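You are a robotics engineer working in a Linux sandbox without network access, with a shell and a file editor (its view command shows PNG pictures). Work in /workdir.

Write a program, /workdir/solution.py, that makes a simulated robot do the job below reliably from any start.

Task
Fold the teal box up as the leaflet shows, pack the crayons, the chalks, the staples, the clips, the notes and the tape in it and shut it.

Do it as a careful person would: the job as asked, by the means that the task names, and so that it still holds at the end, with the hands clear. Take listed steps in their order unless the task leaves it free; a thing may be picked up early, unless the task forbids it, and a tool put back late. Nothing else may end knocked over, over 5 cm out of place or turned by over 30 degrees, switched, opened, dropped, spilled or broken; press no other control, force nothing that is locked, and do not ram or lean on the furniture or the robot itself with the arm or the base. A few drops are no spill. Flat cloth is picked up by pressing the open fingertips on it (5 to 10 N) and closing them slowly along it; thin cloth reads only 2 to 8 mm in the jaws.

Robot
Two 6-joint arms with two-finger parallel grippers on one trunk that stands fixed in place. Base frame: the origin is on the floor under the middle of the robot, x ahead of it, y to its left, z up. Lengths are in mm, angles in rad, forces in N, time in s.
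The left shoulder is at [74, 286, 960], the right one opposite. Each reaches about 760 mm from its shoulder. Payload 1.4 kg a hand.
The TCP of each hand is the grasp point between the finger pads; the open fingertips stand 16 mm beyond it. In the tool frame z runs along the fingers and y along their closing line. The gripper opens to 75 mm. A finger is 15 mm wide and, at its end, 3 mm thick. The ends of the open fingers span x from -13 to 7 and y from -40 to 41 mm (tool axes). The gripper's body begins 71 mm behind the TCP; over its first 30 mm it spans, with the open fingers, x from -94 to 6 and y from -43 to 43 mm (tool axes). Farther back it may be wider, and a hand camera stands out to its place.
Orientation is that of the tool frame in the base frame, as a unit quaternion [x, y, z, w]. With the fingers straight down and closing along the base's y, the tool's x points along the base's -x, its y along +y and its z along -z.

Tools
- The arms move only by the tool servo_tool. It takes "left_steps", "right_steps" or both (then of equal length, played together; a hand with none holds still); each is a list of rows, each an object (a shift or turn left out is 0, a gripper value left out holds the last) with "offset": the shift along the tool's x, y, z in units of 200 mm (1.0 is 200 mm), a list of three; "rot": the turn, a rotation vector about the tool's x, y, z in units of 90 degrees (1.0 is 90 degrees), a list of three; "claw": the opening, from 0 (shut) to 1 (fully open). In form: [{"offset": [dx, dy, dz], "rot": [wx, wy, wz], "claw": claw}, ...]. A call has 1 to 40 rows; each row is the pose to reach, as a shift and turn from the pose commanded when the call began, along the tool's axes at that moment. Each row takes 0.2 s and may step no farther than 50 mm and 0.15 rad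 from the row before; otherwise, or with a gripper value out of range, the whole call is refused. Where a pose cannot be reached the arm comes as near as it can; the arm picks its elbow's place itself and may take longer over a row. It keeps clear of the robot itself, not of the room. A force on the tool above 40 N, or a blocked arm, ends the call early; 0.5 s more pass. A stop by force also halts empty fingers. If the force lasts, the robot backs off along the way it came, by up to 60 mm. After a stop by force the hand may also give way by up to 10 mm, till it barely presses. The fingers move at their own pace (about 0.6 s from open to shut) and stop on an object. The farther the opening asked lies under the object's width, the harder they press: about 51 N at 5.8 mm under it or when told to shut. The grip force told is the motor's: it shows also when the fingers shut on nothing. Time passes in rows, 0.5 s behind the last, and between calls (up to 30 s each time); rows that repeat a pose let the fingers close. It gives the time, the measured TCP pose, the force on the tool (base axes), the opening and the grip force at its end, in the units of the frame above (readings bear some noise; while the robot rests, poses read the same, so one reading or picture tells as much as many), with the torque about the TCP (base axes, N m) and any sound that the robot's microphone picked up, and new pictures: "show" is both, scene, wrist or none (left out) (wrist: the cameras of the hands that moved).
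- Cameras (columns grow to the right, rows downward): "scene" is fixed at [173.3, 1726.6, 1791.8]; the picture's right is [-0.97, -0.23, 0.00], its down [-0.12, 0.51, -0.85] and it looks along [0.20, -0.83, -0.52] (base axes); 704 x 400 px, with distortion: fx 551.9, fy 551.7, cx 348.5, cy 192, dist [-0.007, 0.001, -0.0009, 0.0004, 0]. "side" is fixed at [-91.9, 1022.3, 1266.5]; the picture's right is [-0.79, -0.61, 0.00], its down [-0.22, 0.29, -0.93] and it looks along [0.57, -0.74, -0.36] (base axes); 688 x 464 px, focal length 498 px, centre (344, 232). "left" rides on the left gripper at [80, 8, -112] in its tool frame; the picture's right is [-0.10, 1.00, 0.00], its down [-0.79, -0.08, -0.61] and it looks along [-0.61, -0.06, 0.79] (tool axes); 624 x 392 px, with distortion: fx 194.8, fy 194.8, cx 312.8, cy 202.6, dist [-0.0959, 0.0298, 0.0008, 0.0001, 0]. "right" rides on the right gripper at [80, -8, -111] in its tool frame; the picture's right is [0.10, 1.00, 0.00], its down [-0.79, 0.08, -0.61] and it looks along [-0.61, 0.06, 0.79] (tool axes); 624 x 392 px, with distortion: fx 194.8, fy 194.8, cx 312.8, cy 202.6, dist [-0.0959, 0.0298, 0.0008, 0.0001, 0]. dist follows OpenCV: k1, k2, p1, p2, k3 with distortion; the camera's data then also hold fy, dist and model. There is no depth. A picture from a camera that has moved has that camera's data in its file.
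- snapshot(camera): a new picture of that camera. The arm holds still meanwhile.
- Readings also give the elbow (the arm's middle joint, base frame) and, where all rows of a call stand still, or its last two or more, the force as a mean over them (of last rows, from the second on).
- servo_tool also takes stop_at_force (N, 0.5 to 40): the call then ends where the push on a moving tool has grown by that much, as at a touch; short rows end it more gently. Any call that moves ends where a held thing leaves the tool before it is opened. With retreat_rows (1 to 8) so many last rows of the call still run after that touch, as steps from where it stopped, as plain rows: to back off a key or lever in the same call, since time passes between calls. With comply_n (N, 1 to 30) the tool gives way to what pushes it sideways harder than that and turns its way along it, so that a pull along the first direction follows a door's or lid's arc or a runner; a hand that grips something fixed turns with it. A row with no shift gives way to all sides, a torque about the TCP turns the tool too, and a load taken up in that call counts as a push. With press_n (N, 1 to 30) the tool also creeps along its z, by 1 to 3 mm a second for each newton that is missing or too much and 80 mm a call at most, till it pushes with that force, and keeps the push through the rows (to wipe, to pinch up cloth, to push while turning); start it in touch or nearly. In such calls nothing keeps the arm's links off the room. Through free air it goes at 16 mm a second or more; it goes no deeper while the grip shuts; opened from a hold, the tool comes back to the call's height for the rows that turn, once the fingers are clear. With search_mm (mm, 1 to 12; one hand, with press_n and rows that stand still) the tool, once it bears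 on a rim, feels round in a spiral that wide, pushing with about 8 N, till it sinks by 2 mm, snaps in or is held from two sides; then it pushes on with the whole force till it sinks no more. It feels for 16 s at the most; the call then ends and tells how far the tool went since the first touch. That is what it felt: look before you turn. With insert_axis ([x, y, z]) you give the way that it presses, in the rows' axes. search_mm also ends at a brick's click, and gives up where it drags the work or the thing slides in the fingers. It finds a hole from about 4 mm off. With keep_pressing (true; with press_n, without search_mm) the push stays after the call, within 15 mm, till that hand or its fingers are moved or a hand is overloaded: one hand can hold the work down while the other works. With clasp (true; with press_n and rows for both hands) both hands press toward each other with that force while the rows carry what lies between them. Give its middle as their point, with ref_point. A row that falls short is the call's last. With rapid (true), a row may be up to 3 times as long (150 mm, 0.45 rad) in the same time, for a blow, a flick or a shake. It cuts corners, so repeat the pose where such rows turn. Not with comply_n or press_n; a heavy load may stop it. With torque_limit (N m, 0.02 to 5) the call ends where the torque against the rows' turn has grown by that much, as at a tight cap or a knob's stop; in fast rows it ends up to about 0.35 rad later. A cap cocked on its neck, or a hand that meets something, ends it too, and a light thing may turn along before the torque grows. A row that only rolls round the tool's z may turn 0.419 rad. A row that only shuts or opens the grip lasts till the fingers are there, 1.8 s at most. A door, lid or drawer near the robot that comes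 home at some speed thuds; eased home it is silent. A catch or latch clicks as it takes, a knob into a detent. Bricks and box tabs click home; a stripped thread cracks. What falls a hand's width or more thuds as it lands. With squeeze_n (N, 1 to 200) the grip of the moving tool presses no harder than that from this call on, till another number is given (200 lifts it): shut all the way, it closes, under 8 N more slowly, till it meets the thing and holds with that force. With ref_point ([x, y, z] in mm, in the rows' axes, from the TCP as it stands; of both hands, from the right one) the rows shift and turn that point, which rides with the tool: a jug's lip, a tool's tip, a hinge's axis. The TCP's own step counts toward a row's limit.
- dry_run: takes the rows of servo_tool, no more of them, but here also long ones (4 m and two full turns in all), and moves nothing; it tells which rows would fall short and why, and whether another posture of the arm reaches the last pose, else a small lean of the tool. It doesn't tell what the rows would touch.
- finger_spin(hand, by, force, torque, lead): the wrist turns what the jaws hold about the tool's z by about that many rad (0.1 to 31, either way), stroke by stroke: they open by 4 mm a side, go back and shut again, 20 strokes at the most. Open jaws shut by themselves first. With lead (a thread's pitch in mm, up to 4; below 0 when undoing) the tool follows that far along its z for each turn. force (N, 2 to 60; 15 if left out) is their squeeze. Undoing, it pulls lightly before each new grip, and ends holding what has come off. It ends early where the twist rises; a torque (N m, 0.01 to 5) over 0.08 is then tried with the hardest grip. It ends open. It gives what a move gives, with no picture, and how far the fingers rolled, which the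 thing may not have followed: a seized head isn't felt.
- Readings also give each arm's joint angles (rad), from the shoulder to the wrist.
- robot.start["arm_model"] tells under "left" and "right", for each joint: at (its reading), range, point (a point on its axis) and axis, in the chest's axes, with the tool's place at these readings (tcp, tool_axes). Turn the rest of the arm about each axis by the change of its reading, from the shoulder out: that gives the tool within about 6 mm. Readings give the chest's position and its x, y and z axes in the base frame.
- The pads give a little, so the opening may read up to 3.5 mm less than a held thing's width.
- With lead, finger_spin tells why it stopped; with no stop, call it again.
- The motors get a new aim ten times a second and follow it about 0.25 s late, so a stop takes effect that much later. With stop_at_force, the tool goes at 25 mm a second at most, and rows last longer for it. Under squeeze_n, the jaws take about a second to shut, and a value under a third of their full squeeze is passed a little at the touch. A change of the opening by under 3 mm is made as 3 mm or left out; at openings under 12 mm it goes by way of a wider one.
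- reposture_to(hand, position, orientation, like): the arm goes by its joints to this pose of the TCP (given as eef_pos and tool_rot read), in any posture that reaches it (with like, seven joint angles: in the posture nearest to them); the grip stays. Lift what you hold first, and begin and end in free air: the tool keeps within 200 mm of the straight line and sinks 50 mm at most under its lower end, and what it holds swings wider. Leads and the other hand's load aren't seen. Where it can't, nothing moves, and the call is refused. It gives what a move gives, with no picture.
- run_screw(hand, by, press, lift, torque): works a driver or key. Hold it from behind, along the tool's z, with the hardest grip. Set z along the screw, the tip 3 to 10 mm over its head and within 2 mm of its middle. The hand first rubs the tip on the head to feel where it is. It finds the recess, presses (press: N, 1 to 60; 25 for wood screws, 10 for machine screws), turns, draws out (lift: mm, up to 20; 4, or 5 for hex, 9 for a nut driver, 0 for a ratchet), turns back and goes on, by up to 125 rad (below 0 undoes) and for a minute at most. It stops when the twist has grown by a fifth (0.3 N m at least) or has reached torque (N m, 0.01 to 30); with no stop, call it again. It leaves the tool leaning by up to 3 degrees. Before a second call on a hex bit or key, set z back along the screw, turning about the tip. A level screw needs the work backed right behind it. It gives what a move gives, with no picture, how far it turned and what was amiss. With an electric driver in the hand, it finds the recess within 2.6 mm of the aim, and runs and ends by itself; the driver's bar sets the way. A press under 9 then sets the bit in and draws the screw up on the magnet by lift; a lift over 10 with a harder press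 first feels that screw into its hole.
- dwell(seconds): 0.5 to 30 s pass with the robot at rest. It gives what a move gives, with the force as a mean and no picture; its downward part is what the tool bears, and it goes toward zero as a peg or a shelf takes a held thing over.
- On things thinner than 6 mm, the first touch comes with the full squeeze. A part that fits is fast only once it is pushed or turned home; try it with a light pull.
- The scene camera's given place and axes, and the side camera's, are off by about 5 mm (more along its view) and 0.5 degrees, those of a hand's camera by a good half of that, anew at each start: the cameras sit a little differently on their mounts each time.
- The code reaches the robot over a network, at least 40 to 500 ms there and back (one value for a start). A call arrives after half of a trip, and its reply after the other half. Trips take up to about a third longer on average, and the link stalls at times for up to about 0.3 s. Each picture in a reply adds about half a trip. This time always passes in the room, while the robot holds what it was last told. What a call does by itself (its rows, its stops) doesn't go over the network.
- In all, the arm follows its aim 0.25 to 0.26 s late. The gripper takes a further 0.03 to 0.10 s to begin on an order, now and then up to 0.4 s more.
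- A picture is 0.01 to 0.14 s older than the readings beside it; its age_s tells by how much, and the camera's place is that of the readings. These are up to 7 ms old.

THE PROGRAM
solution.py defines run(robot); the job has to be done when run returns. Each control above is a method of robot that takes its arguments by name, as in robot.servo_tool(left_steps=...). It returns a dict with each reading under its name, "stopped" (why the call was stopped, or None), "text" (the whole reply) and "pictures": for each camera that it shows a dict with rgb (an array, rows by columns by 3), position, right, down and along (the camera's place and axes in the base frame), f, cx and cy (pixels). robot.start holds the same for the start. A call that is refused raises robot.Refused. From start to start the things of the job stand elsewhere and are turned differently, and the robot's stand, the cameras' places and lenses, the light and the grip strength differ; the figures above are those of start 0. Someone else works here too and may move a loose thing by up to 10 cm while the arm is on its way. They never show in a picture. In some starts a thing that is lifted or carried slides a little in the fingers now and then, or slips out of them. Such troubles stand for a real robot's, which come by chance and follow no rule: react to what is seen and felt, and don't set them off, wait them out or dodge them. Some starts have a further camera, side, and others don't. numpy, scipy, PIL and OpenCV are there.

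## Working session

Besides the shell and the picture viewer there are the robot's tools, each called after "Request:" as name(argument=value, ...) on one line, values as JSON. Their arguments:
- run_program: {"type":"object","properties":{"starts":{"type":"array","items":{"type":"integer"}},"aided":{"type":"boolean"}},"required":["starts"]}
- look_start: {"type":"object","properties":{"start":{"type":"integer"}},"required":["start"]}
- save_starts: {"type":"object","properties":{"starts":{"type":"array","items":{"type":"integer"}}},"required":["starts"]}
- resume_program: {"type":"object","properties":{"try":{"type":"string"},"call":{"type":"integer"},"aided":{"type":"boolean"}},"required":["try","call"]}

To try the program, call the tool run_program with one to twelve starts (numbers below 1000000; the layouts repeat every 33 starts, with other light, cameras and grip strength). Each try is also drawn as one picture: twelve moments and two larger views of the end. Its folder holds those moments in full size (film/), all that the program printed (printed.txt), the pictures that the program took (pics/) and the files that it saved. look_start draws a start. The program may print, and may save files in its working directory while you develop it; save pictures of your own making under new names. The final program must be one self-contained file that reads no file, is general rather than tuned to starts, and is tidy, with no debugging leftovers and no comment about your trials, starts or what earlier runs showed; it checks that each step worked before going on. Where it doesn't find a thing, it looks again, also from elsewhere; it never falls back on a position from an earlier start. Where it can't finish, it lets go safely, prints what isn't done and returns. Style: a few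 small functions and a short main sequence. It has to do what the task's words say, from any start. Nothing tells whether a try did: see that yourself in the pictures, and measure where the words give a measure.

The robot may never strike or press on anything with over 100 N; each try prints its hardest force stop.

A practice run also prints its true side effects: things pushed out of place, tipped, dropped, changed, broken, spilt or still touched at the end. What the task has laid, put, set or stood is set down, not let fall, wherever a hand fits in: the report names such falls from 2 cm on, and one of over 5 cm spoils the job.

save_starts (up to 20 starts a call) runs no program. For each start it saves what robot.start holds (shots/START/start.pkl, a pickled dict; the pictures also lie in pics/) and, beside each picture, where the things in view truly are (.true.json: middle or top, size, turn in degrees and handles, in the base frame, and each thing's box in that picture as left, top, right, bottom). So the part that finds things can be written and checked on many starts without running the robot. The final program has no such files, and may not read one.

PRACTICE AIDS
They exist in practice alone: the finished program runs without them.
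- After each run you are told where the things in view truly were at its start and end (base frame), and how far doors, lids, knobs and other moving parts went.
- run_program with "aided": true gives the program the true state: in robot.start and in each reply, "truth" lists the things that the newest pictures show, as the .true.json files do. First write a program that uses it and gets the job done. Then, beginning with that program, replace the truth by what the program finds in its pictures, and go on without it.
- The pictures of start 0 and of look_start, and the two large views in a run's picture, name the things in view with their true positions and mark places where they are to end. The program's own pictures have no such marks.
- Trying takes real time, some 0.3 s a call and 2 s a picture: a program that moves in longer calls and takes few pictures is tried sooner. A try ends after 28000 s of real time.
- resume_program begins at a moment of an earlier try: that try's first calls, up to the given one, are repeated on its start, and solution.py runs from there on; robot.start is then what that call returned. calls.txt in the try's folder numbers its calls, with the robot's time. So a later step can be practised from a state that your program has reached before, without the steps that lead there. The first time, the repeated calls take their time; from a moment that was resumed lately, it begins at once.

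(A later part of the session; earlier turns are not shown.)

```bash
cd /workdir; cat src/h_tray.py src/i_pack.py src/z_dev.py; cat lg.py mont.py
```

```text
# ---------------------------------------------------------------- ears and walls

FINGERTIPS = np.array([(x, y, z) for xs, half, z in (((-7, 5), 3, 0), ((-28, 5), 8.7, -30)) for x in xs for y in (-half, half)])


def floor_points(rows):
    return np.array([(x, y, CARD) for x in (-55, 0, 55) for y in rows])


def behind_ear(job, name, yaw, angle):
    """The pose in which the shut fingertips touch the back of an ear at this angle, leaning so that they alone do."""
    side, outward = PANELS[name][:2]
    ear = job.panel(name, {name: angle, side: 90})
    ahead, hand = ear[:3, 2], pointing((0, 0, 0), yaw)
    reaches = apply(hand, FINGERTIPS) @ ahead
    hand = turn(np.cross(ahead, Z), heading([30, reaches[4:].max() - reaches[:4].max() + 2])) @ hand
    corners = apply(hand, FINGERTIPS[:4])
    middle = corners.mean(0)
    height = np.interp(angle, (0, 60), (8.5, 17)) + middle[2] - corners[:, 2].min()
    depth = ((corners - middle) @ ahead).max()
    return shift(*apply(ear, (106.5 + height) * PANELS[side][1] + 113 * outward - depth * Z) - middle) @ hand


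def ear_ways(job, name):
    """Hands for sweeping an ear.  They must touch it low down at first, or the side leans over and the ear jams."""
    yaws = range(0, 360, 20)
    poses = np.array([[behind_ear(job, name, yaw, angle) for angle in (-68, -20, 30, 90, 145)] for yaw in yaws])
    free = clearance(poses, 0, job.raised([name])).min(1)
    penalties = 60 * (1 + poses[:, :, 2, 2]).mean(1) + 2 * np.maximum(5 - free, 0)
    held = floor_points(-PANELS[name][1][1] * np.array([0, 42]))
    return Ways(yaws, poses, penalties, floor_points([-40, 40]), held=held, walls=job.raised()[::2])


def fold_ear(job, name, later=()):
    """Sweep an ear in with the shut fingertips, while the other hand holds the floor."""
    def sweep(yaw):
        start = job.angles[name]
        return [Aim(behind_ear(job, name, yaw, angle), 0, job.panel(name, {name: angle})[:3, 2] * np.clip((angle - start) / 10, 0, 1.8))
                for angle in np.linspace(start - 24, ends[0], 18)]

    def step():
        ways = ear_ways(job, name)
        arrange(job, [ways, *later], 25)
        arm, yaw = hold_floor(job, ways, sweep, 70)
        aims = job.placed(sweep(yaw))
        job.move(arm, aims + aims[-1:] * 2, step=15)
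        trace(job, arm, f'ear {yaw} {job.local(arm)[:3, 2].round(1)} {job.local(arm)[:3, 0].round(1)}')
        ends.pop(0)
        back = job.aims([behind_ear(job, name, yaw, angle) for angle in range(130, 49, -20)])
        job.move(arm, back + [Aim(shift(0, 0, 70) @ back[-1].pose)])
        park(job, arm)
        lift_off(job, job.other(arm))

    ends = [145, 151, 157, 160, 160]
    require(work_on(job, name, 66, step, 5), f'the {name} would not fold')


def tipped(wall, angle):
    """The tray's pose when tipped over a wall's hinge."""
    outward = PANELS[wall][1]
    return turn(np.cross(Z, outward), angle, 74 * outward)


def tip_ways(job, wall, most):
    outward = PANELS[wall][1]
    grips, penalties = side_grips(job, outward[1] * np.array([20, 33, 46]), range(-40, 41, 10), 36)
    poses = np.array([tipped(wall, angle) for angle in np.linspace(0, most, 4)]) @ grips[:, None]
    beyond = job.raised()[(job.raised() @ outward > 120) | (job.raised()[:, 2] < 0)]
    penalties += 2 * np.maximum(12 - clearance(poses[:, -1], 0, beyond), 0) + 8 - grips[:, :3, 3] @ outward / 6
    return Ways(grips, poses, penalties, [(x, outward[1] * y, 0) for x in (-70, 70) for y in (0, 145)], down=5)


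def raise_wall(job, wall, most, later=()):
    """Take the tray by a side and tip it over a wall's hinge, so that the table bends the wall up."""
    def step():
        arrange(job, [tip_ways(job, wall, most), *later])
        arm, grip = choose(job, tip_ways(job, wall, most))
        grasp(job, arm, grip, 26, 200)
        route = [tipped(wall, angle) @ grip for angle in np.linspace(0, most, 13)]
        job.move(arm, job.aims(route + route[-1:] * 3, 0, 5))
        trace(job, arm, 'tip')
        job.move(arm, job.aims(route[::-2], 0, 2) + job.aims([grip]))
        release(job, arm, 34)

    require(work_on(job, wall, 22, step, 4), f'the {wall} would not rise')


# The front flap's way over the ears: the angles of its three creases, the hand's lean and gap, the push in and up.
# The wall is eased back before the flap comes down, so that the ears which it drove inward lie against it again.
RAISING = [(90, 20, 9, 8, 55, 8, -6), (91, 36, 9, 8, 55, 6, -8), (84, 48, 9, 8, 55, -3, -9), (85, 68, 9, 5, 55, -3, -10),
           (88, 88, 10, 0, 55, -1, -12)]
CURLING = [(91, 90, 25, 0, 44, -1, -16), (91, 85, 50, 0, 30, 0, -14), (91, 80, 80, 0, 14, 0, -10), (90, 90, 90, 0, 9, 0, -5)]
# For a flap that is bent already: the outer fingertip's y and z, the hand's lean and gap, the push in and up.
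PROPPING = [(-128, 26, 35, 72, 0, 0), (-100, 28, 35, 72, 1, 0), (-78, 36, 35, 72, 9, 0), (-78, 36, 33, 50, 7, -4),
            (-78, 35, 20, 44, 4, -10), (-79, 34, 8, 44, 1, -13)]
FLAP = ['front wall', 'wall top', 'inner wall']
HANDS = list(itertools.product((1, -1), (0, 10, 20)))        # which way round the hand is, and its lean along the wall


def behind_flap(job, hand, wall, top, fold, lean, gap):
    """The pose with the inner fingertip behind the front flap's end, at these angles of its creases."""
    flip, pitch = hand
    edge = apply(job.panel('inner wall', dict(zip(FLAP, (wall, top, fold)))), [-20 * flip, -169, 0])
    cos, sin = cos_sin(max(wall + top + fold, 100 - lean))
    tip = np.maximum(edge + 11 * np.array([0, cos, -sin]) - Y * 3 * (wall + top + fold < 190), [-np.inf, -np.inf, 0])
    return pointing(tip, 90, lean, 90 * flip) @ turn(Y, -pitch) @ shift(0, -flip * gap / 2, 0)


def before_wall(hand, y, z, lean, gap):
    """The pose with the outer fingertip at a point in front of the wall."""
    flip, pitch = hand
    return pointing([-20 * flip, y, z], 90, lean, 90 * flip) @ turn(Y, -pitch) @ shift(0, flip * gap / 2, 0)


def astride(hand, rock=0):
    """The pose with the jaws deep down on both sides of the double wall."""
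    flip, pitch = hand
    return pointing([-10 * flip, -68, 16], 90, 0, 90 * flip) @ turn(Y, -pitch) @ turn(Y, -rock, -15 * Z)


def roll_path(job, hand):
    """The aims that take the front flap from where it stands to where it is shut."""
    wall, top, fold = (job.angles[name] for name in FLAP)
    rows = [(max(wall, 30), top, fold, 10, 55, -2, 0), (max(70, wall), top + 5, fold + 4, 10, 55, 4, -1), *RAISING, *CURLING]
    aims = [Aim(behind_flap(job, hand, *row[:5]), row[4], (0, *row[5:])) for row in rows]
    propping = [Aim(before_wall(hand, *row[:4]), row[3], (0, *row[4:])) for row in PROPPING]
    return aims if top + fold < 30 else propping + aims[-len(CURLING):]


def roll_ways(job):
    rolling = np.array([[roll_path(job, hand)[index].pose for index in (0, 2, -4)] for hand in HANDS])
    held = np.array([(x, y, CARD) for x in (-45, 0, 45) for y in (30, 55)])
    return Ways(HANDS, np.hstack([rolling, rock_ways().poses]), [5 - pitch / 4 for _, pitch in HANDS],
                floor_points([-74, 55]), 16, -0.6 * Y, held, job.raised()[::2])


def rock_ways():
    poses = np.array([[astride(hand, -12), astride(hand, 12)] for hand in HANDS])
    return Ways(HANDS, poses, [pitch / 4 for _, pitch in HANDS], floor_points([-74, 55]), down=21)


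def top_ways():
    spots = np.array([turn(Y, tilt, np.array([0, -66, 50])) @ pointing([0, -66, 50], 90, 4, roll)
                      for tilt in range(-30, 31, 10) for roll in (0, 180)])
    return Ways(spots, spots[:, None], 60 * (1 + spots[:, 2, 2]), floor_points([-74, 0]), down=22)


def rock_in(job, arm, hand):
    """Squeeze the double wall and rock it downward, so that its tabs find their slots."""
    job.move(arm, job.aims([astride(hand)] * 6, 0), squeeze_n=24)
    rocks = [astride(hand, rock) for rock in (0, 12, -12, 12, -12, 12, -12, 0) for _ in range(3)]
    job.move(arm, job.aims(rocks, 0, 21), step=10)
    trace(job, arm, 'rocked')
    job.move(arm, job.aims([astride(hand)] * 2) + job.aims([astride(hand)] * 4 + [shift(0, 0, 90) @ astride(hand)], 50),
             squeeze_n=200)


def steadied(arm, aim, axis):
    """An aim set back along an axis, since its downward push shifts the hand where the card gives way."""
    joints = arm.solve(aim.pose)[0]
    drift = (arm.tip(joints + arm.give(joints, aim.push * Z)) - arm.tip(joints))[:3, 3] @ axis
    return aim._replace(pose=shift(*-0.45 * drift * axis) @ aim.pose)


def roll_flap(job):
    """Roll the front flap over the ears with one finger and squeeze it shut against the other."""
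    arrange(job, [roll_ways(job), top_ways()], 25)
    arm, hand = hold_floor(job, roll_ways(job), lambda hand: roll_path(job, hand), 45, 21)
    job.move(job.other(arm), [Aim(None, None, job.frame[:3, :3] @ [0, -3, -21])])
    aims = [steadied(arm, aim, job.frame[:3, 1]) for aim in job.placed(roll_path(job, hand))]
    for part in (aims[:-7], aims[-7:-5], aims[-5:-4], aims[-4:-2], aims[-2:] + [aims[-1]._replace(gap=0)] * 4):
        job.move(arm, part + part[-1:], step=5, squeeze_n=200)
        trace(job, arm, 'roll')
    if 7 < arm.opening < 12:
        job.angles.update(dict.fromkeys(FLAP, 90))
        job.move(arm, [Aim(None, 20)] * 3 + job.aims([astride(hand)]), step=8)
        lift_off(job, job.other(arm))
        park(job, job.other(arm))
        return rock_in(job, arm, hand)
    job.move(arm, [Aim(None, 55)] * 3 + job.aims([shift(0, -10, 90) @ astride(hand)]), step=8)
    park(job, arm)
    lift_off(job, job.other(arm))


def seat_wall(job):
    """Press the double wall down on its top."""
    arrange(job, [top_ways()])
    arm, spot = choose(job, top_ways())
    hover(job, arm, spot, 0, 80)
    press(job, arm, spot, 0, 22)
    trace(job, arm, 'top')
    job.move(arm, job.aims([spot, shift(0, 0, 80) @ spot]))


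def rock_again(job):
    arrange(job, [rock_ways(), top_ways()])
    arm, hand = choose(job, rock_ways())
    hover(job, arm, astride(hand), 40)
    job.move(arm, job.aims([astride(hand)]), step=8)
    rock_in(job, arm, hand)


def lock_wall(job):
    """Make the double front wall and work it down till its tabs click home."""
    def is_double():
        return job.clicks or sum(map(job.angles.get, FLAP)) > 240

    sprung = itertools.product(range(12, 69, 8), range(0, 61, 10), (0, 25, 45, 65))
    guesses = [dict(zip(FLAP, angles)) for angles in (*sprung, (90, 90, 90))]
    for _ in range(8):
        attempt(job, rock_again if is_double() else roll_flap, job)
        if not job.clicks:
            review(job, guesses)
        if is_double():
            job.angles.update(dict.fromkeys([*FLAP, *SIDES, 'left front ear', 'right front ear'], 90))
            attempt(job, seat_wall, job)
        if job.clicks:
            return
    raise Failed('the front wall would not lock')
# ---------------------------------------------------------------- packing

AWKWARD = 35                                                 # the cost of a grip beyond which a thing is drawn near first


def slot_of(job, name):
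    """Where a thing goes in the box: on the floor, or on the other one of its stack if that is packed."""
    stack = THINGS[name].stack
    below = sum(thing.size[2] for other, thing in THINGS.items() if thing.stack == stack and other not in job.things)
    return np.array([stack, 10, CARD + below])


def grips_on(name):
    """Grips across a thing's width, in its frame, with the lowest corner of the fingertips on what it stands on."""
    yaws = range(0, 360, {'tape': 30, 'notes': 90}.get(name, 180))
    hands = np.array([pointing((0, 0, 0), yaw, pitch) for yaw in yaws for pitch in range(-20, 41, 10)])
    tips = hands[:, :3, 2] * [8, 8, 0] - Z * spots_at(hands, FINGERTIPS[:4])[..., 2].min(1)[:, None]
    return np.array([shift(*tip) @ hand for tip, hand in zip(tips, hands)]), np.repeat(yaws, len(hands) // len(yaws))


def reaching(job, arm, name, hands, gap):
    """The cost for an arm of coming down to each of these poses in a thing's frame."""
    frame = job.things[name]
    others = [apply(inv(frame) @ job.things[other], corners_of(other)) for other in job.things if other != name]
    room = np.minimum(arm.room(frame @ hands), arm.room(frame @ shift(0, 0, 60) @ hands))
    free = clearance(hands, gap, np.vstack([*others, -Z * 1e3]))
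    return strain(room) + 3 * intrusion(job, frame @ hands) + 8 * np.maximum(8 - free, 0) + 15 * (1 + hands[:, 2, 2])


def pack_ways(job, name):
    """The ways to take a thing from where it lies to its slot: the grip on it and its frame in the box."""
    (grips, yaws), width = grips_on(name), THINGS[name].size[1]
    options = [(grip, shift(*slot_of(job, name)) @ turn(Z, way - yaw)) for way in (90, -90) for grip, yaw in zip(grips, yaws)]
    poses = np.array([[shift(0, 0, height) @ slot @ grip for height in (3, 70)] for grip, slot in options])
    fetching = np.tile([reaching(job, arm, name, grips, width + 24) for arm in job.arms], 2)
    free = clearance(poses, width + 6, job.raised()).min(1)
    return Ways(options, poses, fetching + 8 * np.maximum(4 - free, 0), floor_points([-60, 60]))


def level_of(job, frame):
    return BOARD if on_map(job.clearing, frame[None, :3, 3])[0] == 0 else TABLE


def seek(job, name):
    """Look for a thing all over the table."""
    for _ in range(2):
        frame = locate(survey(job), name, BOARD)
        if frame is not None:
            job.things[name] = frame
            return
    raise Failed(f'the {name} could not be found')


def sight(job, arm, name, grip):
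    """Hover over a thing, looking till it stays put; tells whether it is about where it was thought to be."""
    for _ in range(3):
        known = job.things[name]
        job.travel(arm, known @ shift(0, 0, 60) @ grip, JAWS)
        seen = locate([job.picture(arm)], name, level_of(job, known))
        if seen is None:
            seek(job, name)
            return False
        period = {'tape': 1, 'notes': 90}.get(name, 180)
        twist = (place_of(seen)[2] - place_of(known)[2] + period / 2) % period - period / 2
        job.things[name] = pose(known[:3, :3], seen[:3, 3]) @ turn(Z, twist)
        distance, angle = apart(known, job.things[name])
        if distance > 45 or angle > 20 or distance < 10:
            return distance < 10 and angle <= 20
    return False


def draw_near(job, name):
    """Press on a thing that lies too far off to be gripped, and slide it toward the near part of its board."""
    frame, top = job.things[name], Z * THINGS[name].size[2]
    arm = min(job.arms, key=lambda arm: norm(arm.shoulder - frame[:3, 3]))
    inward = unit((arm.shoulder - frame[:3, 3]) * [1, 1, 0])
    pull = (job.board + 80 * inward - frame[:3, 3]) * [1, 1, 0] if frame[2, 3] == BOARD else 80 * inward
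    hands = inv(frame) @ np.array([pointing(frame[:3, 3] + top + 5 * inward, heading(-inward), pitch, roll)
                                   for pitch in range(10, 61, 5) for roll in (0, 90, -90)])
    hand = hands[reaching(job, arm, name, hands, 0).argmin()]
    park(job, job.other(arm))
    if sight(job, arm, name, hand):
        spot, moved = job.things[name] @ hand, shift(*pull * min(1, 90 / norm(pull)))
        job.move(arm, [Aim(shift(0, 0, 14) @ spot, 0)] * 3, step=12, squeeze_n=200)
        job.move(arm, [Aim(shift(0, 0, -3) @ spot), Aim(spot, 0, -7 * Z)], step=1.5)
        job.move(arm, [Aim(moved @ spot, 0, 3 * unit(pull) - 7 * Z), Aim(None, 0, -7 * Z)], step=8)
        trace(job, arm, 'drawn')
        job.things[name] = moved @ job.things[name]
        lift_off(job, arm)


def take(job, arm, name, grip):
    """Feel for what the thing stands on with the open fingertips, grip it and lift it."""
    width, spot = THINGS[name].size[1], job.things[name] @ grip
    job.move(arm, [Aim(shift(0, 0, 35) @ spot, min(width + 24, JAWS)), Aim(shift(0, 0, 10) @ spot)], step=12, squeeze_n=200)
    job.move(arm, [Aim(shift(0, 0, -7) @ spot, None, -2 * Z)], step=1.5)
    spot = shift(0, 0, (arm.tip() - spot)[2, 3] + 4.5) @ spot
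    trace(job, arm, f'touch {(arm.tip() - job.things[name] @ grip)[:3, 3]}')
    job.move(arm, [Aim(spot)] * 2 + [Aim(spot, 0)] * 6, squeeze_n=GRIP)
    arm.load = name
    if job.holds(arm):
        job.move(arm, [Aim(shift(0, 0, 30) @ spot)], step=8)
    else:
        job.move(arm, [Aim(None, min(width + 24, JAWS))] * 4, squeeze_n=200)
        arm.load = None


def put(job, arm, grip, slot):
    """Set the held thing down in its slot, unless it is lost on the way."""
    hover(job, arm, slot @ grip, None, 70)
    if job.holds(arm):
        job.move(arm, job.aims([shift(0, 0, 10) @ slot @ grip]), step=10)
        job.move(arm, job.aims([shift(0, 0, -3) @ slot @ grip], down=1.5), step=1.5)
        trace(job, arm, f'set {(job.local(arm) - slot @ grip)[:3, 3]}')
        here, gap, arm.load = shift(0, 0, (arm.tip() - arm.goal)[2, 3] + 1) @ arm.goal, arm.opening + 8, None
        job.move(arm, [Aim(here, gap)] * 4 + [Aim(shift(0, 0, 70) @ here)], step=10, squeeze_n=200)


def is_packed(job, arm, name):
    """Whether the thing is seen lying in the box."""
    slot = slot_of(job, name)
    for height, roll in ((90, 0), (130, 50), (130, -50)):
        job.travel(arm, job.frame @ job.from_shoulder(arm, np.add(slot, Z * height), 10, roll), JAWS)
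        view = job.picture(arm)
        spots = [apply(inv(job.frame), view.on_plane(patch, TABLE + slot[2] + 18)) for patch in patches(view, name)]
        if any((abs(spot.mean(0))[:2] < [90, 55]).all() and np.ptp(spot, axis=0).max() > 25 for spot in spots):
            return True
    return False


def pack(job, name):
    """Fetch a thing and set it down in the box."""
    for index in range(9):
        if pack_ways(job, name).penalties.min() > AWKWARD and index % 4 < 3:
            attempt(job, draw_near, job, name)
            continue
        arrange(job, [pack_ways(job, name), lid_ways(job)], 60)
        arm, (grip, slot) = choose(job, pack_ways(job, name))
        if sight(job, arm, name, grip):
            attempt(job, take, job, arm, name, grip)
        if arm.load:
            for _ in range(3):
                if job.holds(arm):
                    attempt(job, put, job, arm, shift(0, 0, 2.5) @ grip, slot)
            require(not job.holds(arm), f'the {name} could not be set down')
            arm.load = None
            if is_packed(job, arm, name):
                del job.things[name]
                return mark(job)
    raise Failed(f'the {name} could not be packed')
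def trace(*args):
    pass


def mark(*args):
    pass
"""lg.py RUN from to : compact view of a log"""
import sys,re,glob
f=glob.glob(f'/workdir/runs/{sys.argv[1]}/log.txt')[0]; a=int(sys.argv[2]) if len(sys.argv)>2 else 0; b=int(sys.argv[3]) if len(sys.argv)>3 else 9999; n=0; full=len(sys.argv)>4
for l in open(f):
    l=l.rstrip(); m=re.match(r'(?:== |#### |  ! )?(\d+) ',l)
    if m: n=int(m[1])
    if not a<=n<=b or l.startswith('== '): continue
    if ' see' in l and ' ok ' in l and not full:
        d=[float(x) for x in re.search(r'd\[(.*?)\]',l)[1].split()]
        est,tr=l.split(']')[1].split('|'); E=dict(x.split(':') for x in est.split()); T=dict(x.split(':') for x in tr.replace('llw','lw').replace('rlw','rw').replace('lf:','tuck:').split() if ':' in x)
        off=[f'{k}:{E.get(k,0)}/{v}' for k,v in T.items() if abs(float(E.get(k,0))-float(v))>5]
        l=f"{l.split(' d[')[0]} d{round(sum(x*x for x in d)**.5)} {' '.join(off)}"
    l=re.sub(r'\b\w+:(89|90|91)\b ?','',l) if not full else l
    l=l.replace('the force on the tool passed its limit at','F').replace('(the readings are from after the stop); the commanded pose is now the mea','')
    print(re.sub(r' +',' ',l)[:170])
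import sys,glob,cv2,numpy as np
d=(glob.glob('/workdir/runs/'+sys.argv[1])+sorted(glob.glob('/workdir/runs/'+sys.argv[1]+'*'))[-1:])[0]; pat=sys.argv[2] if len(sys.argv)>2 else 'k_*'; n=int(sys.argv[3]) if len(sys.argv)>3 else 3; sc=float(sys.argv[4]) if len(sys.argv)>4 else 1
fs=sorted(sum((glob.glob(d+'/'+p+'.[pj][np]g') for p in pat.split(',')),[])); ims=[cv2.resize(cv2.imread(f),(int(624*sc),int(392*sc)),interpolation=cv2.INTER_AREA if sc<1 else cv2.INTER_CUBIC) for f in fs]
while len(ims)%n: ims.append(ims[0]*0)
cv2.imwrite('/workdir/v/a.png',np.vstack([np.hstack(ims[i:i+n]) for i in range(0,len(ims),n)])); print(d,len(fs))
```

```bash
cd /workdir; grep -n "clips\|locate\|set \[" runs/093_start34/log.txt | cut -c1-220 | head -60; ls runs/093_start34 | head -30; cat dbg.py | head -120
```

```text
10:   locate crayons 0.7 [ 422. -112.   98.] [0.7 0.8 1.  1.4 1.7]
11:   locate clips 1.1 [493.  11.  98.] [1.1 1.1 1.5 1.5 5.4]
12:   locate notes 1.3 [586. -92.   8.] [1.3 1.4 1.4 1.5 1.7]
13:   locate chalks 2.2 [408.  -4.  97.] [ 2.2  2.8  3.4  3.5 26.5]
14:   locate staples 1.6 [ 503. -102.   95.] [1.6 1.7 2.1 2.1 2.6]
15:   locate tape 0.9 [572.  15. 121.] [0.9 1.1 1.2 1.6 7. ]
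415:   locate crayons 1.1 [ 423. -114.   97.] [1.1]
418:859 set [-2.9  0.4  3. ] l [-62.9   6.4  11. ] F [-2.4  3.7 19. ] o 47.7 ls:89 lbe:82 lfe:90 bw:26 iw:94 wt:84 fw:89 rbe:82 box 307,163,741 -3 t0
420:#### 863 pack clips
422:   locate clips 0.4 [497.  12.  98.] [0.4]
429:   locate chalks 1.4 [407.  -4.  97.] [1.4]
432:898 set [-3.   0.7  1.8] l [-63.    7.9  27. ] F [-1.4  1.1 14.8] o 43.5 ls:89 lbe:82 lfe:90 iw:94 wt:84 bw:26 fw:89 rbe:82 box 307,163,741 -3 t0
436:   locate staples 0.7 [ 510. -106.   98.] [0.7]
439:917 set [-5.7  1.3 -7.7] l [-5.7  6.2 19. ] F [ 1.1  0.7 -0.4] o 33.3 bw:26 iw:94 wt:84 fw:89 lbe:82 ls:89 rbe:82 rs:89 box 307,163,741 -3 t0
443:   locate tape 1.0 [587.  22.  53.] [1.]
444:   locate tape 1.2 [589.  23.   6.] [1.2]
447:939 set [-3.9  0.6  3. ] l [56.1  6.6 11. ] F [-3.4  1.4  9.2] o 43.2 rs:89 rbe:82 rfe:90 bw:26 iw:94 wt:84 fw:89 lbe:82 box 307,163,741 -3 t0
451:   locate notes 1.0 [597. -83.   8.] [1.]
452:   locate notes 1.2 [596. -84.  98.] [1.2]
455:962 set [-4.1 -1.  -1.5] r [55.9 13.  24.5] F [-1.1 -1.5  3.1] o 49.5 rs:89 rbe:82 rfe:90 iw:94 wt:84 fw:89 bw:26 lbe:82 box 307,163,741 -3 t0
calls.txt
film
film.png
k_003_left.jpg
k_006_left.jpg
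k_009_left.jpg
k_012_left.jpg
k_016_right.jpg
k_019_right.jpg
k_022_right.jpg
k_025_right.jpg
k_049_left.jpg
k_056_left.jpg
k_061_left.jpg
k_064_left.jpg
k_067_left.jpg
k_070_left.jpg
k_075_left.jpg
k_080_left.jpg
k_083_left.jpg
k_086_left.jpg
k_091_left.jpg
k_094_left.jpg
k_1001_left.jpg
k_1007_right.jpg
k_100_left.jpg
k_1010_right.jpg
k_1013_right.jpg
k_1016_right.jpg
k_1019_right.jpg
from sol import *
import sol
np.set_printoptions(precision=1,suppress=True,linewidth=200)
def overlay(v,frame,angles,sc=1.5,text=''):
    im=np.ascontiguousarray(cv2.resize(np.clip(v.rgb*1.5*(.7+.3*v.clear[...,None]),0,255).astype(np.uint8),None,fx=sc,fy=sc,interpolation=cv2.INTER_CUBIC)[:,:,::-1])
    for u in visible_rim(v,inv(v.pose)@frame@panel_frames(angles))[2]: cv2.circle(im,tuple(np.int32(((u+.5)*sc-.5)*8)),8,(0,0,255),-1,cv2.LINE_AA,3)
    cv2.putText(im,text,(5,20),0,.7,(0,255,255),2); return im
import pickle,time,sys
LIMIT=[1e18]
class Proxy:
    """counts calls, keeps truth"""
    def __init__(s,rb,n=0,T=None): s.rb=rb; s.start=rb.start; s.Refused=rb.Refused; s.n=n; s.T=T or {}; s.fresh={}; s.note(rb.start)
    def note(s,r):
        s.r=r
        if r.get('truth'): s.fresh={t['name'].replace('teal box ',''):t for t in r['truth']}; s.T.update(s.fresh)
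    def __getattr__(s,f):
        def call(**k):
            if time.time()>LIMIT[0]: raise TimeoutError
            r=getattr(s.rb,f)(**k); s.n+=1; s.note(r)
            ex=[l for l in r['text'].split('\n') if l and not l.startswith(('left_','right_','chest','time_s','left joints','right joints','stops so far'))]
            if f=='servo_tool' and (ex or r['stopped']): print('  !',s.n,[e[:150] for e in ex])
            return r
        return call
    def ang(s):
        b=s.fresh.get('teal box'); sh=lambda k:''.join(w[0] for w in k.split()) if ' ' in k else k
        return ' '.join(f"{sh(k)}:{t['now']:.0f}" for k,t in s.fresh.items() if abs(t.get('now',0))>=1)+(f" box {b['centre'][0]:.0f},{b['centre'][1]:.0f},{b['centre'][2]:.0f} {b['yaw']:.0f} t{b['tilt']:.0f}" if b else '')
View.__getstate__=lambda s:{k:v for k,v in s.__dict__.items() if k in('pose','focal','centre','dist','clear')}
Job.__getstate__=lambda s:{k:v for k,v in s.__dict__.items() if k!='robot'}
SH=lambda k:''.join(w[0] for w in k.split()) if ' ' in k else k
_fit=sol.fit_box; LAST={}
def fit_box_(*a,**k):
    r=_fit(*a,**k); LAST[id(r[0])]=r; return r
sol.fit_box=fit_box_
_measure=sol.measure
def measure_(job,arm,view,*a,**k):
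    before=job.frame; LAST.clear(); res=_measure(job,arm,view,*a,**k); ok=res is not None; rb=job.robot; r=LAST.get(id(job.frame)) or list(LAST.values())[-1]
    p=arm.tip()[:3,3]; d=apply(job.frame@inv(before),p)-p
    if VERB[0] or not ok: print(f"{rb.n} see{arm.name[0]} {'ok' if ok else 'BAD'} {r[3]:.2f}/{np.divide(*Coverage(view,r[0],r[1]).mismatch(r[1])):.2f} d{d}",*[f'{SH(k)}:{v:.0f}' for k,v in r[1].items() if abs(v)>2],'|',rb.ang())
    cv2.imwrite(f'k_{rb.n:03d}_{arm.name}.jpg',overlay(view,r[0],r[1],1,f'{rb.n} see')); pickle.dump((view.pose,np.packbits(view.clear),before,r,dict(rb.T),arm.tip()),open(f'm_{rb.n:03d}.pkl','wb'))
    return res
sol.measure=measure=measure_; VERB=[1]
def keep(rb,cam,tag):
    r=rb.snapshot(camera=cam); im=np.ascontiguousarray(np.clip(r['pictures'][cam]['rgb'][:,:,::-1]*1.5,0,255).astype(np.uint8)); cv2.putText(im,f'{rb.n} {tag}',(5,20),0,.7,(0,255,255),2); cv2.imwrite(f'k_{rb.n:03d}_{cam}.jpg',im)
def trace(job,arm,tag,cam=None):
    if job is None or arm is None: return print('  ',tag)
    rb=job.robot
    if tag.startswith(('choose','arrange')): return print('  ',arm.name,tag)
    if TRACE[0]: keep(rb,cam or arm.name,tag)
    print(rb.n,tag,arm.name[0],job.local(arm)[:3,3],'F',arm.force@job.frame[:3,:3],'o',arm.opening,rb.ang() if TRACE[0] else '')
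sol.trace=trace; TRACE=[1]
def mark(job,tag=''):
    rb=job.robot; pickle.dump((job,rb.n,rb.T),open(f'st_{rb.n}.pkl','wb')); print(f'== {rb.n} {tag}')
sol.mark=mark
def begin(robot,src=None):
    if not src: return Job(Proxy(robot))
    job,n,T=pickle.load(open(f'/workdir/runs/{src[0]}/st_{src[1]}.pkl','rb')); job.robot=Proxy(robot,n,T)
    if getattr(job,'airspace',None) is None: stub_map(job,283,(545,-195,40),(700,330))
    job.__dict__.setdefault('things',{}); job.__dict__.setdefault('packed',[])
    if type(robot).__name__=='Mock': robot.sync(job)
    return job

def lag(job,arm,tag=''):
    arm.note(job.robot.dwell(seconds=0.5)); a,b=arm.tip(),arm.tip(arm.joints); print(job.robot.n,'lag',tag,arm.name,(a-b)[:3,3],np.degrees(rotvec(a[:3,:3]@b[:3,:3].T)))

def stub_map(job,edge,board,leaf):
    g=np.dstack([*np.mgrid[:250,:350]*4+MAP_CORNER[:,None,None],np.zeros((250,350))])
    q=apply(inv(on_table(*board)),g); bad=(abs(q[...,0])<105)&(abs(q[...,1])<130)|(g[...,0]>leaf[0])&(g[...,1]>leaf[1])
    job.edge=edge; job.clearing=cv2.distanceTransform(np.uint8(~bad),cv2.DIST_L2,5)*4
    job.airspace=cv2.distanceTransform(np.uint8(~((g[...,0]>leaf[0])&(g[...,1]>leaf[1]))),cv2.DIST_L2,5)*4

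def full(robot,src=None,steps=None,minutes=999):
    """whole job with a log file; prints a short summary"""
    import builtins,traceback,io
    LIMIT[0]=time.time()+60*minutes; out=sys.stdout; sys.stdout=log=open('log.txt','w',buffering=1); notes=[]; t0=time.time()
    def wrapstep(name):
        f=getattr(sol,name)
        def g(job,*a,**k):
            n=job.robot.n; print(f'#### {n} {name}',*[x for x in a if isinstance(x,str)]); r=f(job,*a,**k)
            if name in TOP: notes.append(f'{name[:9]}:{job.robot.n}'); mark(job,name)
            return r
        setattr(sol,name,g)
    TOP=('get_bearings','fold_sides','fold_front','lock_wall','fold_back','pack_all','shut_lid')
    for name in TOP+('crease','fold_ear','raise_wall','pack','recover','seek','roll_flap','lower_lid'): wrapstep(name)
    try:
        if src or steps:
            job=begin(robot,src); job.__dict__.setdefault('clicks',0)
            for st in steps: sol.persist(job,getattr(sol,st) if isinstance(st,str) else st)
        else: sol.run(Proxy(robot))
    except Exception: traceback.print_exc(file=log)
    sys.stdout=out; log.close(); L=open('log.txt').read().split('\n')
    print(*notes,f'{time.time()-t0:.0f}s stops',sum('stopped in' in l for l in L),'BAD',sum(' BAD ' in l for l in L)); print(L[-2][:200])
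```

```bash
cd /workdir; sed -n 410,460p runs/093_start34/log.txt | cut -c1-200; sed -n 860,895p runs/093_start34/calls.txt | cut -c1-150; python3 mont.py 093_start34 'k_8[5-9]?_*' 4 0.6
```

```text
   left arrange 1000 -> [313. 159.  -3.] [16.  6.  1. 21.  5. 15.  6.] hops [(np.int32(0), 6)]
837 seel ok 0.89/0.01 d[ 1.5 -2.3  3.3] fw:90 wt:90 iw:90 bw:27 tuck:66 rs:90 rfe:90 rbe:81 rw:104 ls:90 lfe:90 lbe:78 lw:103 | rs:89 rbe:82 rfe:90 rlw:103 wt:84 bw:28 iw:94 fw:89 box 432,312,741 -2 t
844 seel ok 0.89/0.01 d[-1.9  0.5  1. ] fw:90 wt:90 iw:90 bw:26 tuck:66 rs:90 rfe:90 rbe:81 rw:104 ls:90 lfe:90 lbe:78 lw:104 | rs:89 rbe:82 rfe:90 rlw:103 wt:84 bw:26 iw:94 fw:89 box 307,163,741 -3 t
#### 844 pack crayons
   left choose 10
   locate crayons 1.1 [ 423. -114.   97.] [1.1]
850 touch [-2.   1.1  5.1] l [ 126.3 -269.3   18.2] F [ 1.3  1.2 10.6] o 74.4 rfe:90 fw:89 wt:84 iw:94 rs:89 lfe:90 rbe:82 box 307,163,741 -3 t0
855 seel ok 0.77/0.00 d[ 0.5 -0.1 -0.8] fw:90 wt:90 iw:90 bw:26 tuck:66 rs:90 rfe:90 rbe:82 rw:104 ls:90 lfe:90 lbe:81 lw:104 | ls:89 lbe:82 lfe:90 wt:84 iw:94 fw:89 bw:26 llw:103 box 307,163,741 -3 t
859 set [-2.9  0.4  3. ] l [-62.9   6.4  11. ] F [-2.4  3.7 19. ] o 47.7 ls:89 lbe:82 lfe:90 bw:26 iw:94 wt:84 fw:89 rbe:82 box 307,163,741 -3 t0
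== 863 
#### 863 pack clips
   left choose 1
   locate clips 0.4 [497.  12.  98.] [0.4]
869 touch [-1.8  1.6  3.6] l [ 192.8 -137.2   17.8] F [-0.2 -0.1  8.9] o 61.2 rfe:90 rs:89 fw:89 wt:84 iw:94 rbe:82 lfe:90 box 307,163,741 -3 t0
  ! 872 ['stopped in row 4 (left hand): the held thing left the tool; the commanded pose is now the measured one']
#### 872 recover
== 883 
#### 883 pack chalks
   left choose 4
   locate chalks 1.4 [407.  -4.  97.] [1.4]
889 touch [-2.9  0.9  3.1] l [ 102.9 -158.7   16.8] F [-4.3  2.9  9.4] o 67.8 rfe:90 fw:89 wt:84 iw:94 rs:89 lfe:90 rbe:82 box 307,163,741 -3 t0
894 seel ok 0.84/0.01 d[ 0.1 -0.2  0.1] fw:90 wt:90 iw:90 bw:25 tuck:66 rs:90 rfe:90 rbe:82 rw:104 ls:90 lfe:90 lbe:82 lw:104 | ls:89 lbe:82 lfe:90 wt:84 iw:94 fw:89 bw:26 llw:103 box 307,163,741 -3 t
898 set [-3.   0.7  1.8] l [-63.    7.9  27. ] F [-1.4  1.1 14.8] o 43.5 ls:89 lbe:82 lfe:90 iw:94 wt:84 bw:26 fw:89 rbe:82 box 307,163,741 -3 t0
== 902 
#### 902 pack staples
   left choose 4
   locate staples 0.7 [ 510. -106.   98.] [0.7]
908 touch [-1.8  0.2  6.2] l [ 213.  -257.3   21.1] F [-3.9  2.4  8. ] o 57.9 rfe:90 rs:89 fw:89 wt:84 iw:94 lfe:90 rbe:82 box 307,163,741 -3 t0
913 seel ok 0.87/0.01 d[-0.1 -0.7  0.1] fw:90 wt:90 iw:90 bw:25 tuck:66 rs:90 rfe:90 rbe:82 rw:104 ls:90 lfe:90 lbe:81 lw:104 | wt:84 iw:94 bw:26 fw:89 lbe:82 rbe:82 ls:89 rs:89 box 307,163,741 -3 t0
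917 set [-5.7  1.3 -7.7] l [-5.7  6.2 19. ] F [ 1.1  0.7 -0.4] o 33.3 bw:26 iw:94 wt:84 fw:89 lbe:82 ls:89 rbe:82 rs:89 box 307,163,741 -3 t0
== 921 
#### 921 pack tape
   left choose 5
   locate tape 1.0 [587.  22.  53.] [1.]
   locate tape 1.2 [589.  23.   6.] [1.2]
930 touch [-1.4  1.4  4.9] l [ 287.6 -117.9   19.5] F [-0.8 -0.1  9.4] o 66.9 rfe:90 rs:89 rbe:82 fw:89 wt:84 iw:94 rlw:103 box 307,163,741 -3 t0
935 seel ok 0.89/0.00 d[1.2 0.7 0.5] fw:90 wt:90 iw:90 bw:25 tuck:66 rs:90 rfe:90 rbe:82 rw:104 ls:90 lfe:90 lbe:81 lw:104 | rs:89 rbe:82 rfe:90 wt:84 iw:94 fw:89 bw:26 rlw:103 box 307,163,741 -3 t0
939 set [-3.9  0.6  3. ] l [56.1  6.6 11. ] F [-3.4  1.4  9.2] o 43.2 rs:89 rbe:82 rfe:90 bw:26 iw:94 wt:84 fw:89 lbe:82 box 307,163,741 -3 t0
== 943 
#### 943 pack notes
   right choose 21
   locate notes 1.0 [597. -83.   8.] [1.]
   locate notes 1.2 [596. -84.  98.] [1.2]
953 touch [-3.8 -0.3 -0.9] r [ 297.7 -224.1   12.1] F [-4.6 -2.6  8.4] o 74.7 lf:67 llw:103 rfe:90 rs:89 rlw:103 lbe:82 box 307,163,741 -3 t0
958 seer ok 0.87/0.02 d[-0.5  1.9  0.4] fw:90 wt:90 iw:90 bw:27 tuck:66 rs:90 rfe:90 rbe:82 rw:104 ls:90 lfe:90 lbe:83 lw:104 | rs:89 rbe:82 wt:84 rfe:90 iw:94 fw:89 bw:26 lfe:90 box 307,163,741 -3 t0
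962 set [-4.1 -1.  -1.5] r [55.9 13.  24.5] F [-1.1 -1.5  3.1] o 49.5 rs:89 rbe:82 rfe:90 iw:94 wt:84 fw:89 bw:26 lbe:82 box 307,163,741 -3 t0
== 966 
== 966 pack_all
#### 966 shut_lid
   left choose hold [  0. -75.  42.] cost 16 16
#### 966 lower_lid
860 1968.5 s servo_tool
861 1972.3 s servo_tool
862 1973.5 s dwell
863 1973.7 s snapshot
864 1979.2 s servo_tool
865 1980.4 s dwell
866 1980.7 s snapshot
867 1982.9 s servo_tool
868 1986.1 s servo_tool
869 1986.3 s snapshot
870 1991.1 s servo_tool
871 1992.7 s servo_tool
872 1994.7 s servo_tool
873 1996.0 s servo_tool
874 1997.4 s servo_tool
875 1998.8 s servo_tool
876 1999.7 s reposture_to
877 2000.6 s reposture_to
878 2004.2 s servo_tool
879 2005.7 s dwell
880 2005.9 s snapshot
881 2009.0 s servo_tool
882 2010.2 s dwell
883 2010.5 s snapshot
884 2014.1 s servo_tool
885 2015.3 s dwell
886 2015.5 s snapshot
887 2017.7 s servo_tool
888 2020.9 s servo_tool
889 2021.2 s snapshot
890 2025.5 s servo_tool
891 2027.5 s servo_tool
892 2030.7 s servo_tool
893 2031.9 s dwell
894 2032.1 s snapshot
895 2034.0 s servo_tool
/workdir/runs/093_start34 7
```

View /workdir/v/a.png

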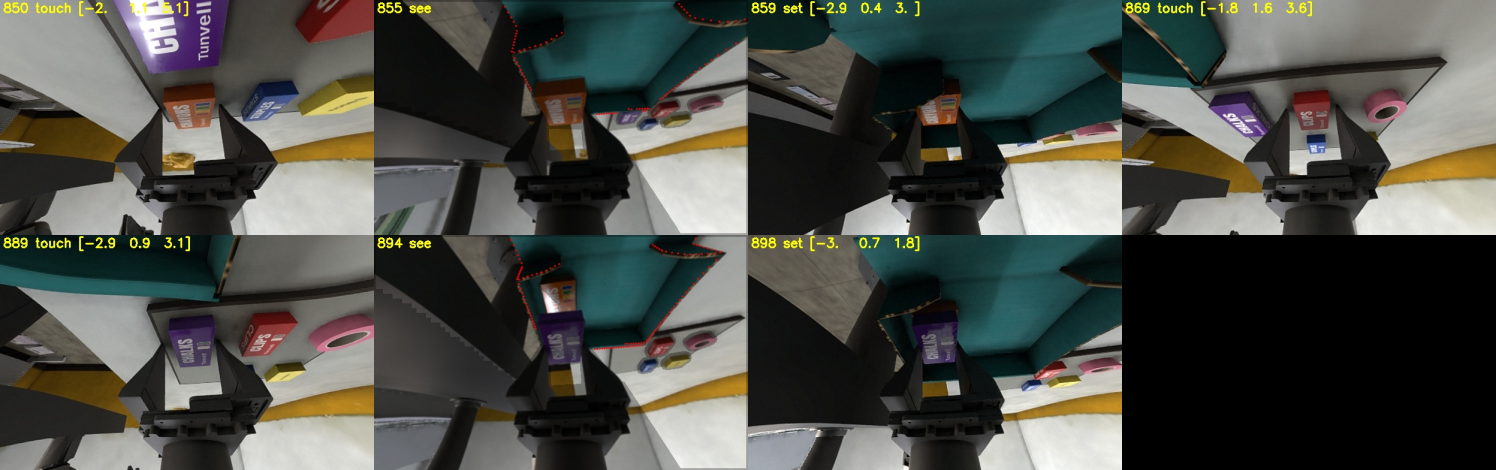

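```bash
cd /workdir; n=$(grep -n "#### .* pack_all" runs/093_start50/log.txt | cut -d: -f1); tail -n +$n runs/093_start50/log.txt | sed 's/fw:90 wt:90.*|/|/' | cut -c1-170 | head -90
```

```text
#### 781 pack_all
   left arrange 432 -> [340.  45.  -5.] [16. 33.  0.  7.  0.  7.] hops [(np.int32(0), 9)]
784 seel ok 0.81/0.01 d[ 2.8 -1.2  4.4] | rs:89 rbe:82 rfe:90 rlw:103 wt:79 bw:26 iw:100 fw:90 box 337,272,741 -7 t0
791 seel ok 0.87/0.01 d[-0.4  4.2  4.5] | rs:89 rbe:82 rfe:90 rlw:103 wt:79 iw:100 bw:25 fw:90 box 340,37,741 -8 t0
#### 791 pack clips
   right choose 1
   locate clips 1.4 [ 503. -260.   99.] [1.4]
798 touch [-5.6 -0.4 -4.3] r [ 184.8 -293.     1.8] F [-0.4  0.4  5.5] o 61.9 rfe:90 lf:66 fw:90 wt:79 iw:100 rs:89 llw:103 box 340,37,741 -8 t0
803 seer ok 0.95/0.02 d[-4.4  1.6 -5.2] | wt:79 iw:100 fw:90 bw:25 rbe:82 rs:89 lbe:80 ls:88 box 340,37,741 -8 t0
807 set [-1.5  0.1  4.4] r [-1.5 11.5 10.8] F [-1.3 -2.   8.7] o 37.4 iw:100 wt:79 fw:90 bw:25 rbe:82 lbe:80 rs:89 ls:88 box 340,38,741 -8 t0
== 811 
#### 811 pack notes
   right choose 7
   locate notes 1.3 [ 395. -165.   99.] [1.3]
817 touch [-3.3 -1.8 -3.9] r [  76.5 -211.6    7.9] F [-3.4 -0.7  8.4] o 74.9 rfe:90 fw:90 wt:79 iw:100 lfe:90 rs:89 ls:88 box 340,38,741 -8 t0
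822 seer ok 0.92/0.02 d[-1.9 -0.1  1.6] | rs:89 rbe:82 rfe:90 wt:79 iw:100 fw:90 bw:25 rlw:103 box 340,38,741 -8 t0
826 set [ 0.4 -2.3  0.7] r [60.4  9.1  7.1] F [1.1 1.4 5.3] o 49.4 rs:89 rbe:82 rfe:90 iw:100 wt:79 fw:90 bw:25 lbe:80 box 340,38,741 -8 t0
== 830 
#### 830 pack staples
   right choose 1
   locate staples 1.4 [ 487. -152.   99.] [1.4]
   locate staples 1.4 [ 486. -150.   99.] [ 1.4 26.4]
839 touch [-3.9 -0.2 -4.6] r [ 163.2 -187.4    6. ] F [-4.2 -0.8  6.2] o 58.0 rfe:90 rs:89 fw:90 wt:79 iw:100 lfe:90 rbe:82 box 340,38,741 -8 t0
844 seer ok 0.98/0.02 d[ 2.7  1.2 -0.2] | wt:79 iw:100 fw:90 bw:25 lbe:80 rbe:82 ls:88 rs:89 box 340,38,741 -8 t0
848 set [ 0.2 -0.8  4.1] r [ 0.2 10.5 28.5] F [-2.  -2.1  6.8] o 33.4 iw:100 wt:79 fw:90 bw:25 rbe:82 lbe:80 rs:89 ls:88 box 340,38,741 -8 t0
== 852 
#### 852 pack tape
   right choose 7
   locate tape 0.3 [ 412. -275.  117.] [0.3]
858 touch [-3.9  2.  -3.6] r [  99.6 -317.6    8. ] F [-2.2 -0.   6.9] o 66.3 rfe:90 fw:90 wt:79 iw:100 lf:66 lfe:90 llw:103 box 340,38,741 -8 t0
863 seer ok 0.92/0.03 d[-0.2 -2.9  0.3] | rs:89 rbe:82 wt:79 rfe:90 iw:100 fw:90 bw:25 rlw:103 box 340,38,741 -8 t0
867 set [-2.1 -1.1  1.2] r [57.9 10.3 25.6] F [0.2 0.6 4.3] o 42.8 rs:89 rbe:82 rfe:90 iw:100 wt:79 fw:90 bw:25 lbe:80 box 340,38,741 -8 t0
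== 871 
#### 871 pack crayons
   right choose 33
   locate crayons 1.8 [ 575. -137.   99.] [1.8]
   locate crayons 1.8 [ 576. -139.   99.] [1.8]
880 touch [-2.  -0.9 -3.8] r [ 253.2 -164.7   12. ] F [ 5.1 -1.5  6.1] o 71.6 rfe:90 rs:89 fw:90 wt:79 iw:100 lf:66 rbe:82 box 340,38,741 -8 t0
885 seer ok 0.88/0.01 d[-2.4  2.8 -2. ] | ls:88 lfe:90 wt:79 lbe:80 iw:100 fw:90 bw:25 rfe:90 box 340,38,741 -8 t0
889 set [1.5 2.8 6.9] r [-58.5  18.   15.6] F [-0.9 -3.7 10.5] o 47.1 ls:88 lbe:80 lfe:90 iw:100 wt:79 fw:90 bw:25 rfe:90 box 341,39,741 -8 t0
== 893 
#### 893 pack chalks
   locate chalks 2.1 [ 585. -245.   99.] [2.1]
900 drawn r [ 162.4 -274.3    9. ] F [ 1.2  0.4 -0. ] o 0.0 rfe:90 fw:90 wt:79 iw:100 rs:89 lf:66 llw:103 box 341,39,741 -8 t0
   right choose 0
   locate chalks 5.4 [ 564. -241.   96.] [5.4]
   right choose 4
   locate chalks 7.4 [ 556. -258.   97.] [7.4]
#### 907 seek chalks
   locate chalks 2.1 [ 567. -256.  101.] [2.1 2.9 3.3 6.  6.6]
   right choose 3
   locate chalks 7.1 [ 555. -242.  102.] [7.1]
#### 930 seek chalks
   locate chalks 2.0 [ 567. -256.  101.] [2.  2.8 3.5 6.  6.2]
   right choose 3
   locate chalks 7.2 [ 556. -240.  102.] [7.2]
#### 953 seek chalks
   locate chalks 1.8 [ 567. -255.  100.] [1.8 2.5 3.1 6.1 6.4]
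   right choose 3
   locate chalks 7.0 [ 556. -241.  101.] [7.]
   locate chalks 7.2 [ 557. -240.  100.] [7.2]
#### 979 seek chalks
   locate chalks 2.2 [ 566. -255.  102.] [2.2 2.7 2.9 6.  6.3]
   right choose 3
   locate chalks 7.0 [ 556. -243.  103.] [7.]
#### 1002 seek chalks
   locate chalks 2.1 [ 566. -255.  101.] [2.1 2.5 4.5 6.  6.2]
   right choose 3
   locate chalks 7.0 [ 556. -243.  102.] [7.]
#### 1025 seek chalks
   locate chalks 2.0 [ 568. -255.  101.] [2.  2.6 3.8 6.1 6.4]
   right choose 3
   locate chalks 6.9 [ 556. -241.  102.] [6.9]
   locate chalks 7.1 [ 556. -241.  101.] [7.1]
#### 1051 seek chalks
   locate chalks 2.2 [ 566. -256.  101.] [2.2 2.6 3.4 6.1 6.1]
Given up, as the chalks could not be packed. Not done: packing; shutting the lid.
#### 1071 recover
```

```bash
cd /workdir; n=$(grep -n "#### .* pack_all" runs/093_start26/log.txt | cut -d: -f1); grep locate runs/093_start26/log.txt | head -6; tail -n +$n runs/093_start26/log.txt | sed 's/fw:90 wt:90.*|/|/' | cut -c1-170 | head -90
```

```text
   locate crayons 0.8 [338.   9.  -9.] [0.8 0.8 2.5 4.6]
   locate clips 1.0 [438. -95.  -9.] [1.  1.2 1.2 1.5 1.5]
   locate notes 0.8 [ 318. -168.   83.] [0.8 1.  1.9]
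   locate chalks 2.1 [449.  -7.  -9.] [2.1 2.6 2.8 3.4 7.2]
   locate staples 1.3 [330. -81.  -8.] [1.3 1.7 1.8 9.6]
   locate tape 0.3 [ 415. -197.    1.] [0.3 0.6 0.8 1.1 1.3]
#### 658 pack_all
   left arrange 1000 -> [356. 232.  -3.] [16.  0.  2.  2.  0.  0.  8.] hops [(np.int32(0), 5)]
661 seel ok 0.85/0.01 d[ 0.5 -2.   4.3] | rs:89 rbe:81 rfe:90 rlw:102 wt:82 bw:26 iw:97 fw:89 box 404,353,741 -2 t0
668 seel ok 0.86/0.02 d[1.  4.4 3.5] | rs:89 rbe:82 rfe:90 wt:82 rlw:102 iw:97 bw:25 fw:89 box 358,239,741 -2 t0
#### 668 pack crayons
   left choose 0
   locate crayons 1.8 [344.   9.  -8.] [1.8]
674 touch [-0.  -0.4  8.6] l [  -2.2 -226.4   14.6] F [ 0.6  0.4 11.2] o 71.5 fw:89 wt:82 iw:97 lfe:90 rfe:90 ls:89 rs:89 box 358,239,741 -2 t0
679 seel ok 0.83/0.03 d[-2.8  1.  -3.7] | ls:89 lbe:82 lfe:90 wt:82 iw:97 fw:89 bw:25 rbe:82 box 358,239,741 -2 t0
683 set [-2.9  1.1  3.7] l [-62.9  11.1   9.2] F [-2.6  1.  15.1] o 47.5 ls:89 lbe:82 lfe:90 iw:97 fw:89 wt:82 bw:25 rbe:82 box 358,239,741 -2 t0
== 687 
#### 687 pack clips
   left choose 2
   locate clips 2.1 [427. -51. -11.] [2.1]
   locate clips 1.5 [426. -53.  -9.] [1.5]
696 touch [ 2.7 -1.6 24.1] l [  91.6 -287.6   37.1] F [-6.   2.8 14.1] o 62.1 rfe:90 fw:89 wt:82 iw:97 lfe:90 rs:89 ls:89 box 356,239,741 -2 t0
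   left choose 1
   locate clips 1.8 [427. -53.  -8.] [1.8]
704 touch [ 1.1 -0.4 25.4] l [  89.1 -286.9   37.5] F [-1.8 -0.2 15.5] o 61.6 rfe:90 fw:89 wt:82 iw:97 lfe:90 rs:89 ls:89 box 356,239,741 -2 t0
   left choose 1
   locate clips 1.5 [426. -53.  -9.] [1.5]
712 touch [ 0.1 -1.3 25.5] l [  87.3 -287.3   37.7] F [-5.8  1.5 16.3] o 61.9 rfe:90 fw:89 wt:82 iw:97 lfe:90 rs:89 ls:89 box 356,239,741 -2 t0
   left choose 1
   locate clips 1.8 [426. -53.  -8.] [1.8]
720 touch [ 0.2 -1.2 25.4] l [  87.8 -287.3   37.6] F [-2.8 -1.2 16.2] o 61.9 rfe:90 fw:89 wt:82 iw:97 lfe:90 rs:89 ls:89 box 356,239,741 -2 t0
   left choose 1
   locate clips 1.5 [426. -53.  -8.] [1.5]
728 touch [ 0.4 -2.1 25.4] l [  87.6 -288.2   37.6] F [-5.3  1.4 15.8] o 61.9 rfe:90 fw:89 wt:82 iw:97 lfe:90 rs:89 ls:89 box 356,239,741 -2 t0
   left choose 1
   locate clips 1.6 [427. -53.  -8.] [1.6]
736 touch [ 1.3 -0.9 25.2] l [  89.6 -286.8   37.4] F [-5.1  1.6 15.6] o 61.9 rfe:90 fw:89 wt:82 iw:97 lfe:90 rs:89 ls:89 box 356,239,741 -2 t0
   left choose 1
   locate clips 1.4 [426. -52.  -8.] [1.4]
744 touch [ 2.1 -0.1 25.2] l [  89.2 -285.2   37.3] F [-5.5  1.7 15.7] o 61.9 rfe:90 fw:89 wt:82 iw:97 lfe:90 rs:89 ls:89 box 356,239,741 -2 t0
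   left choose 1
   locate clips 1.7 [427. -53.  -8.] [1.7]
752 touch [ 1.7 -0.1 25.9] l [  90.3 -286.1   38. ] F [-1.7 -0.1 15.5] o 61.6 rfe:90 fw:89 wt:82 iw:97 lfe:90 rs:89 ls:89 box 356,239,741 -2 t0
   left choose 1
   locate clips 1.7 [427. -53.  -8.] [1.7]
760 touch [ 2.6  0.3 26.1] l [  91.3 -286.    38.2] F [-2.2  0.2 14.6] o 61.9 rfe:90 fw:89 wt:82 iw:97 lfe:90 rs:89 ls:89 box 356,239,741 -2 t0
Given up, as the clips could not be packed. Not done: packing; shutting the lid.
#### 762 recover
```

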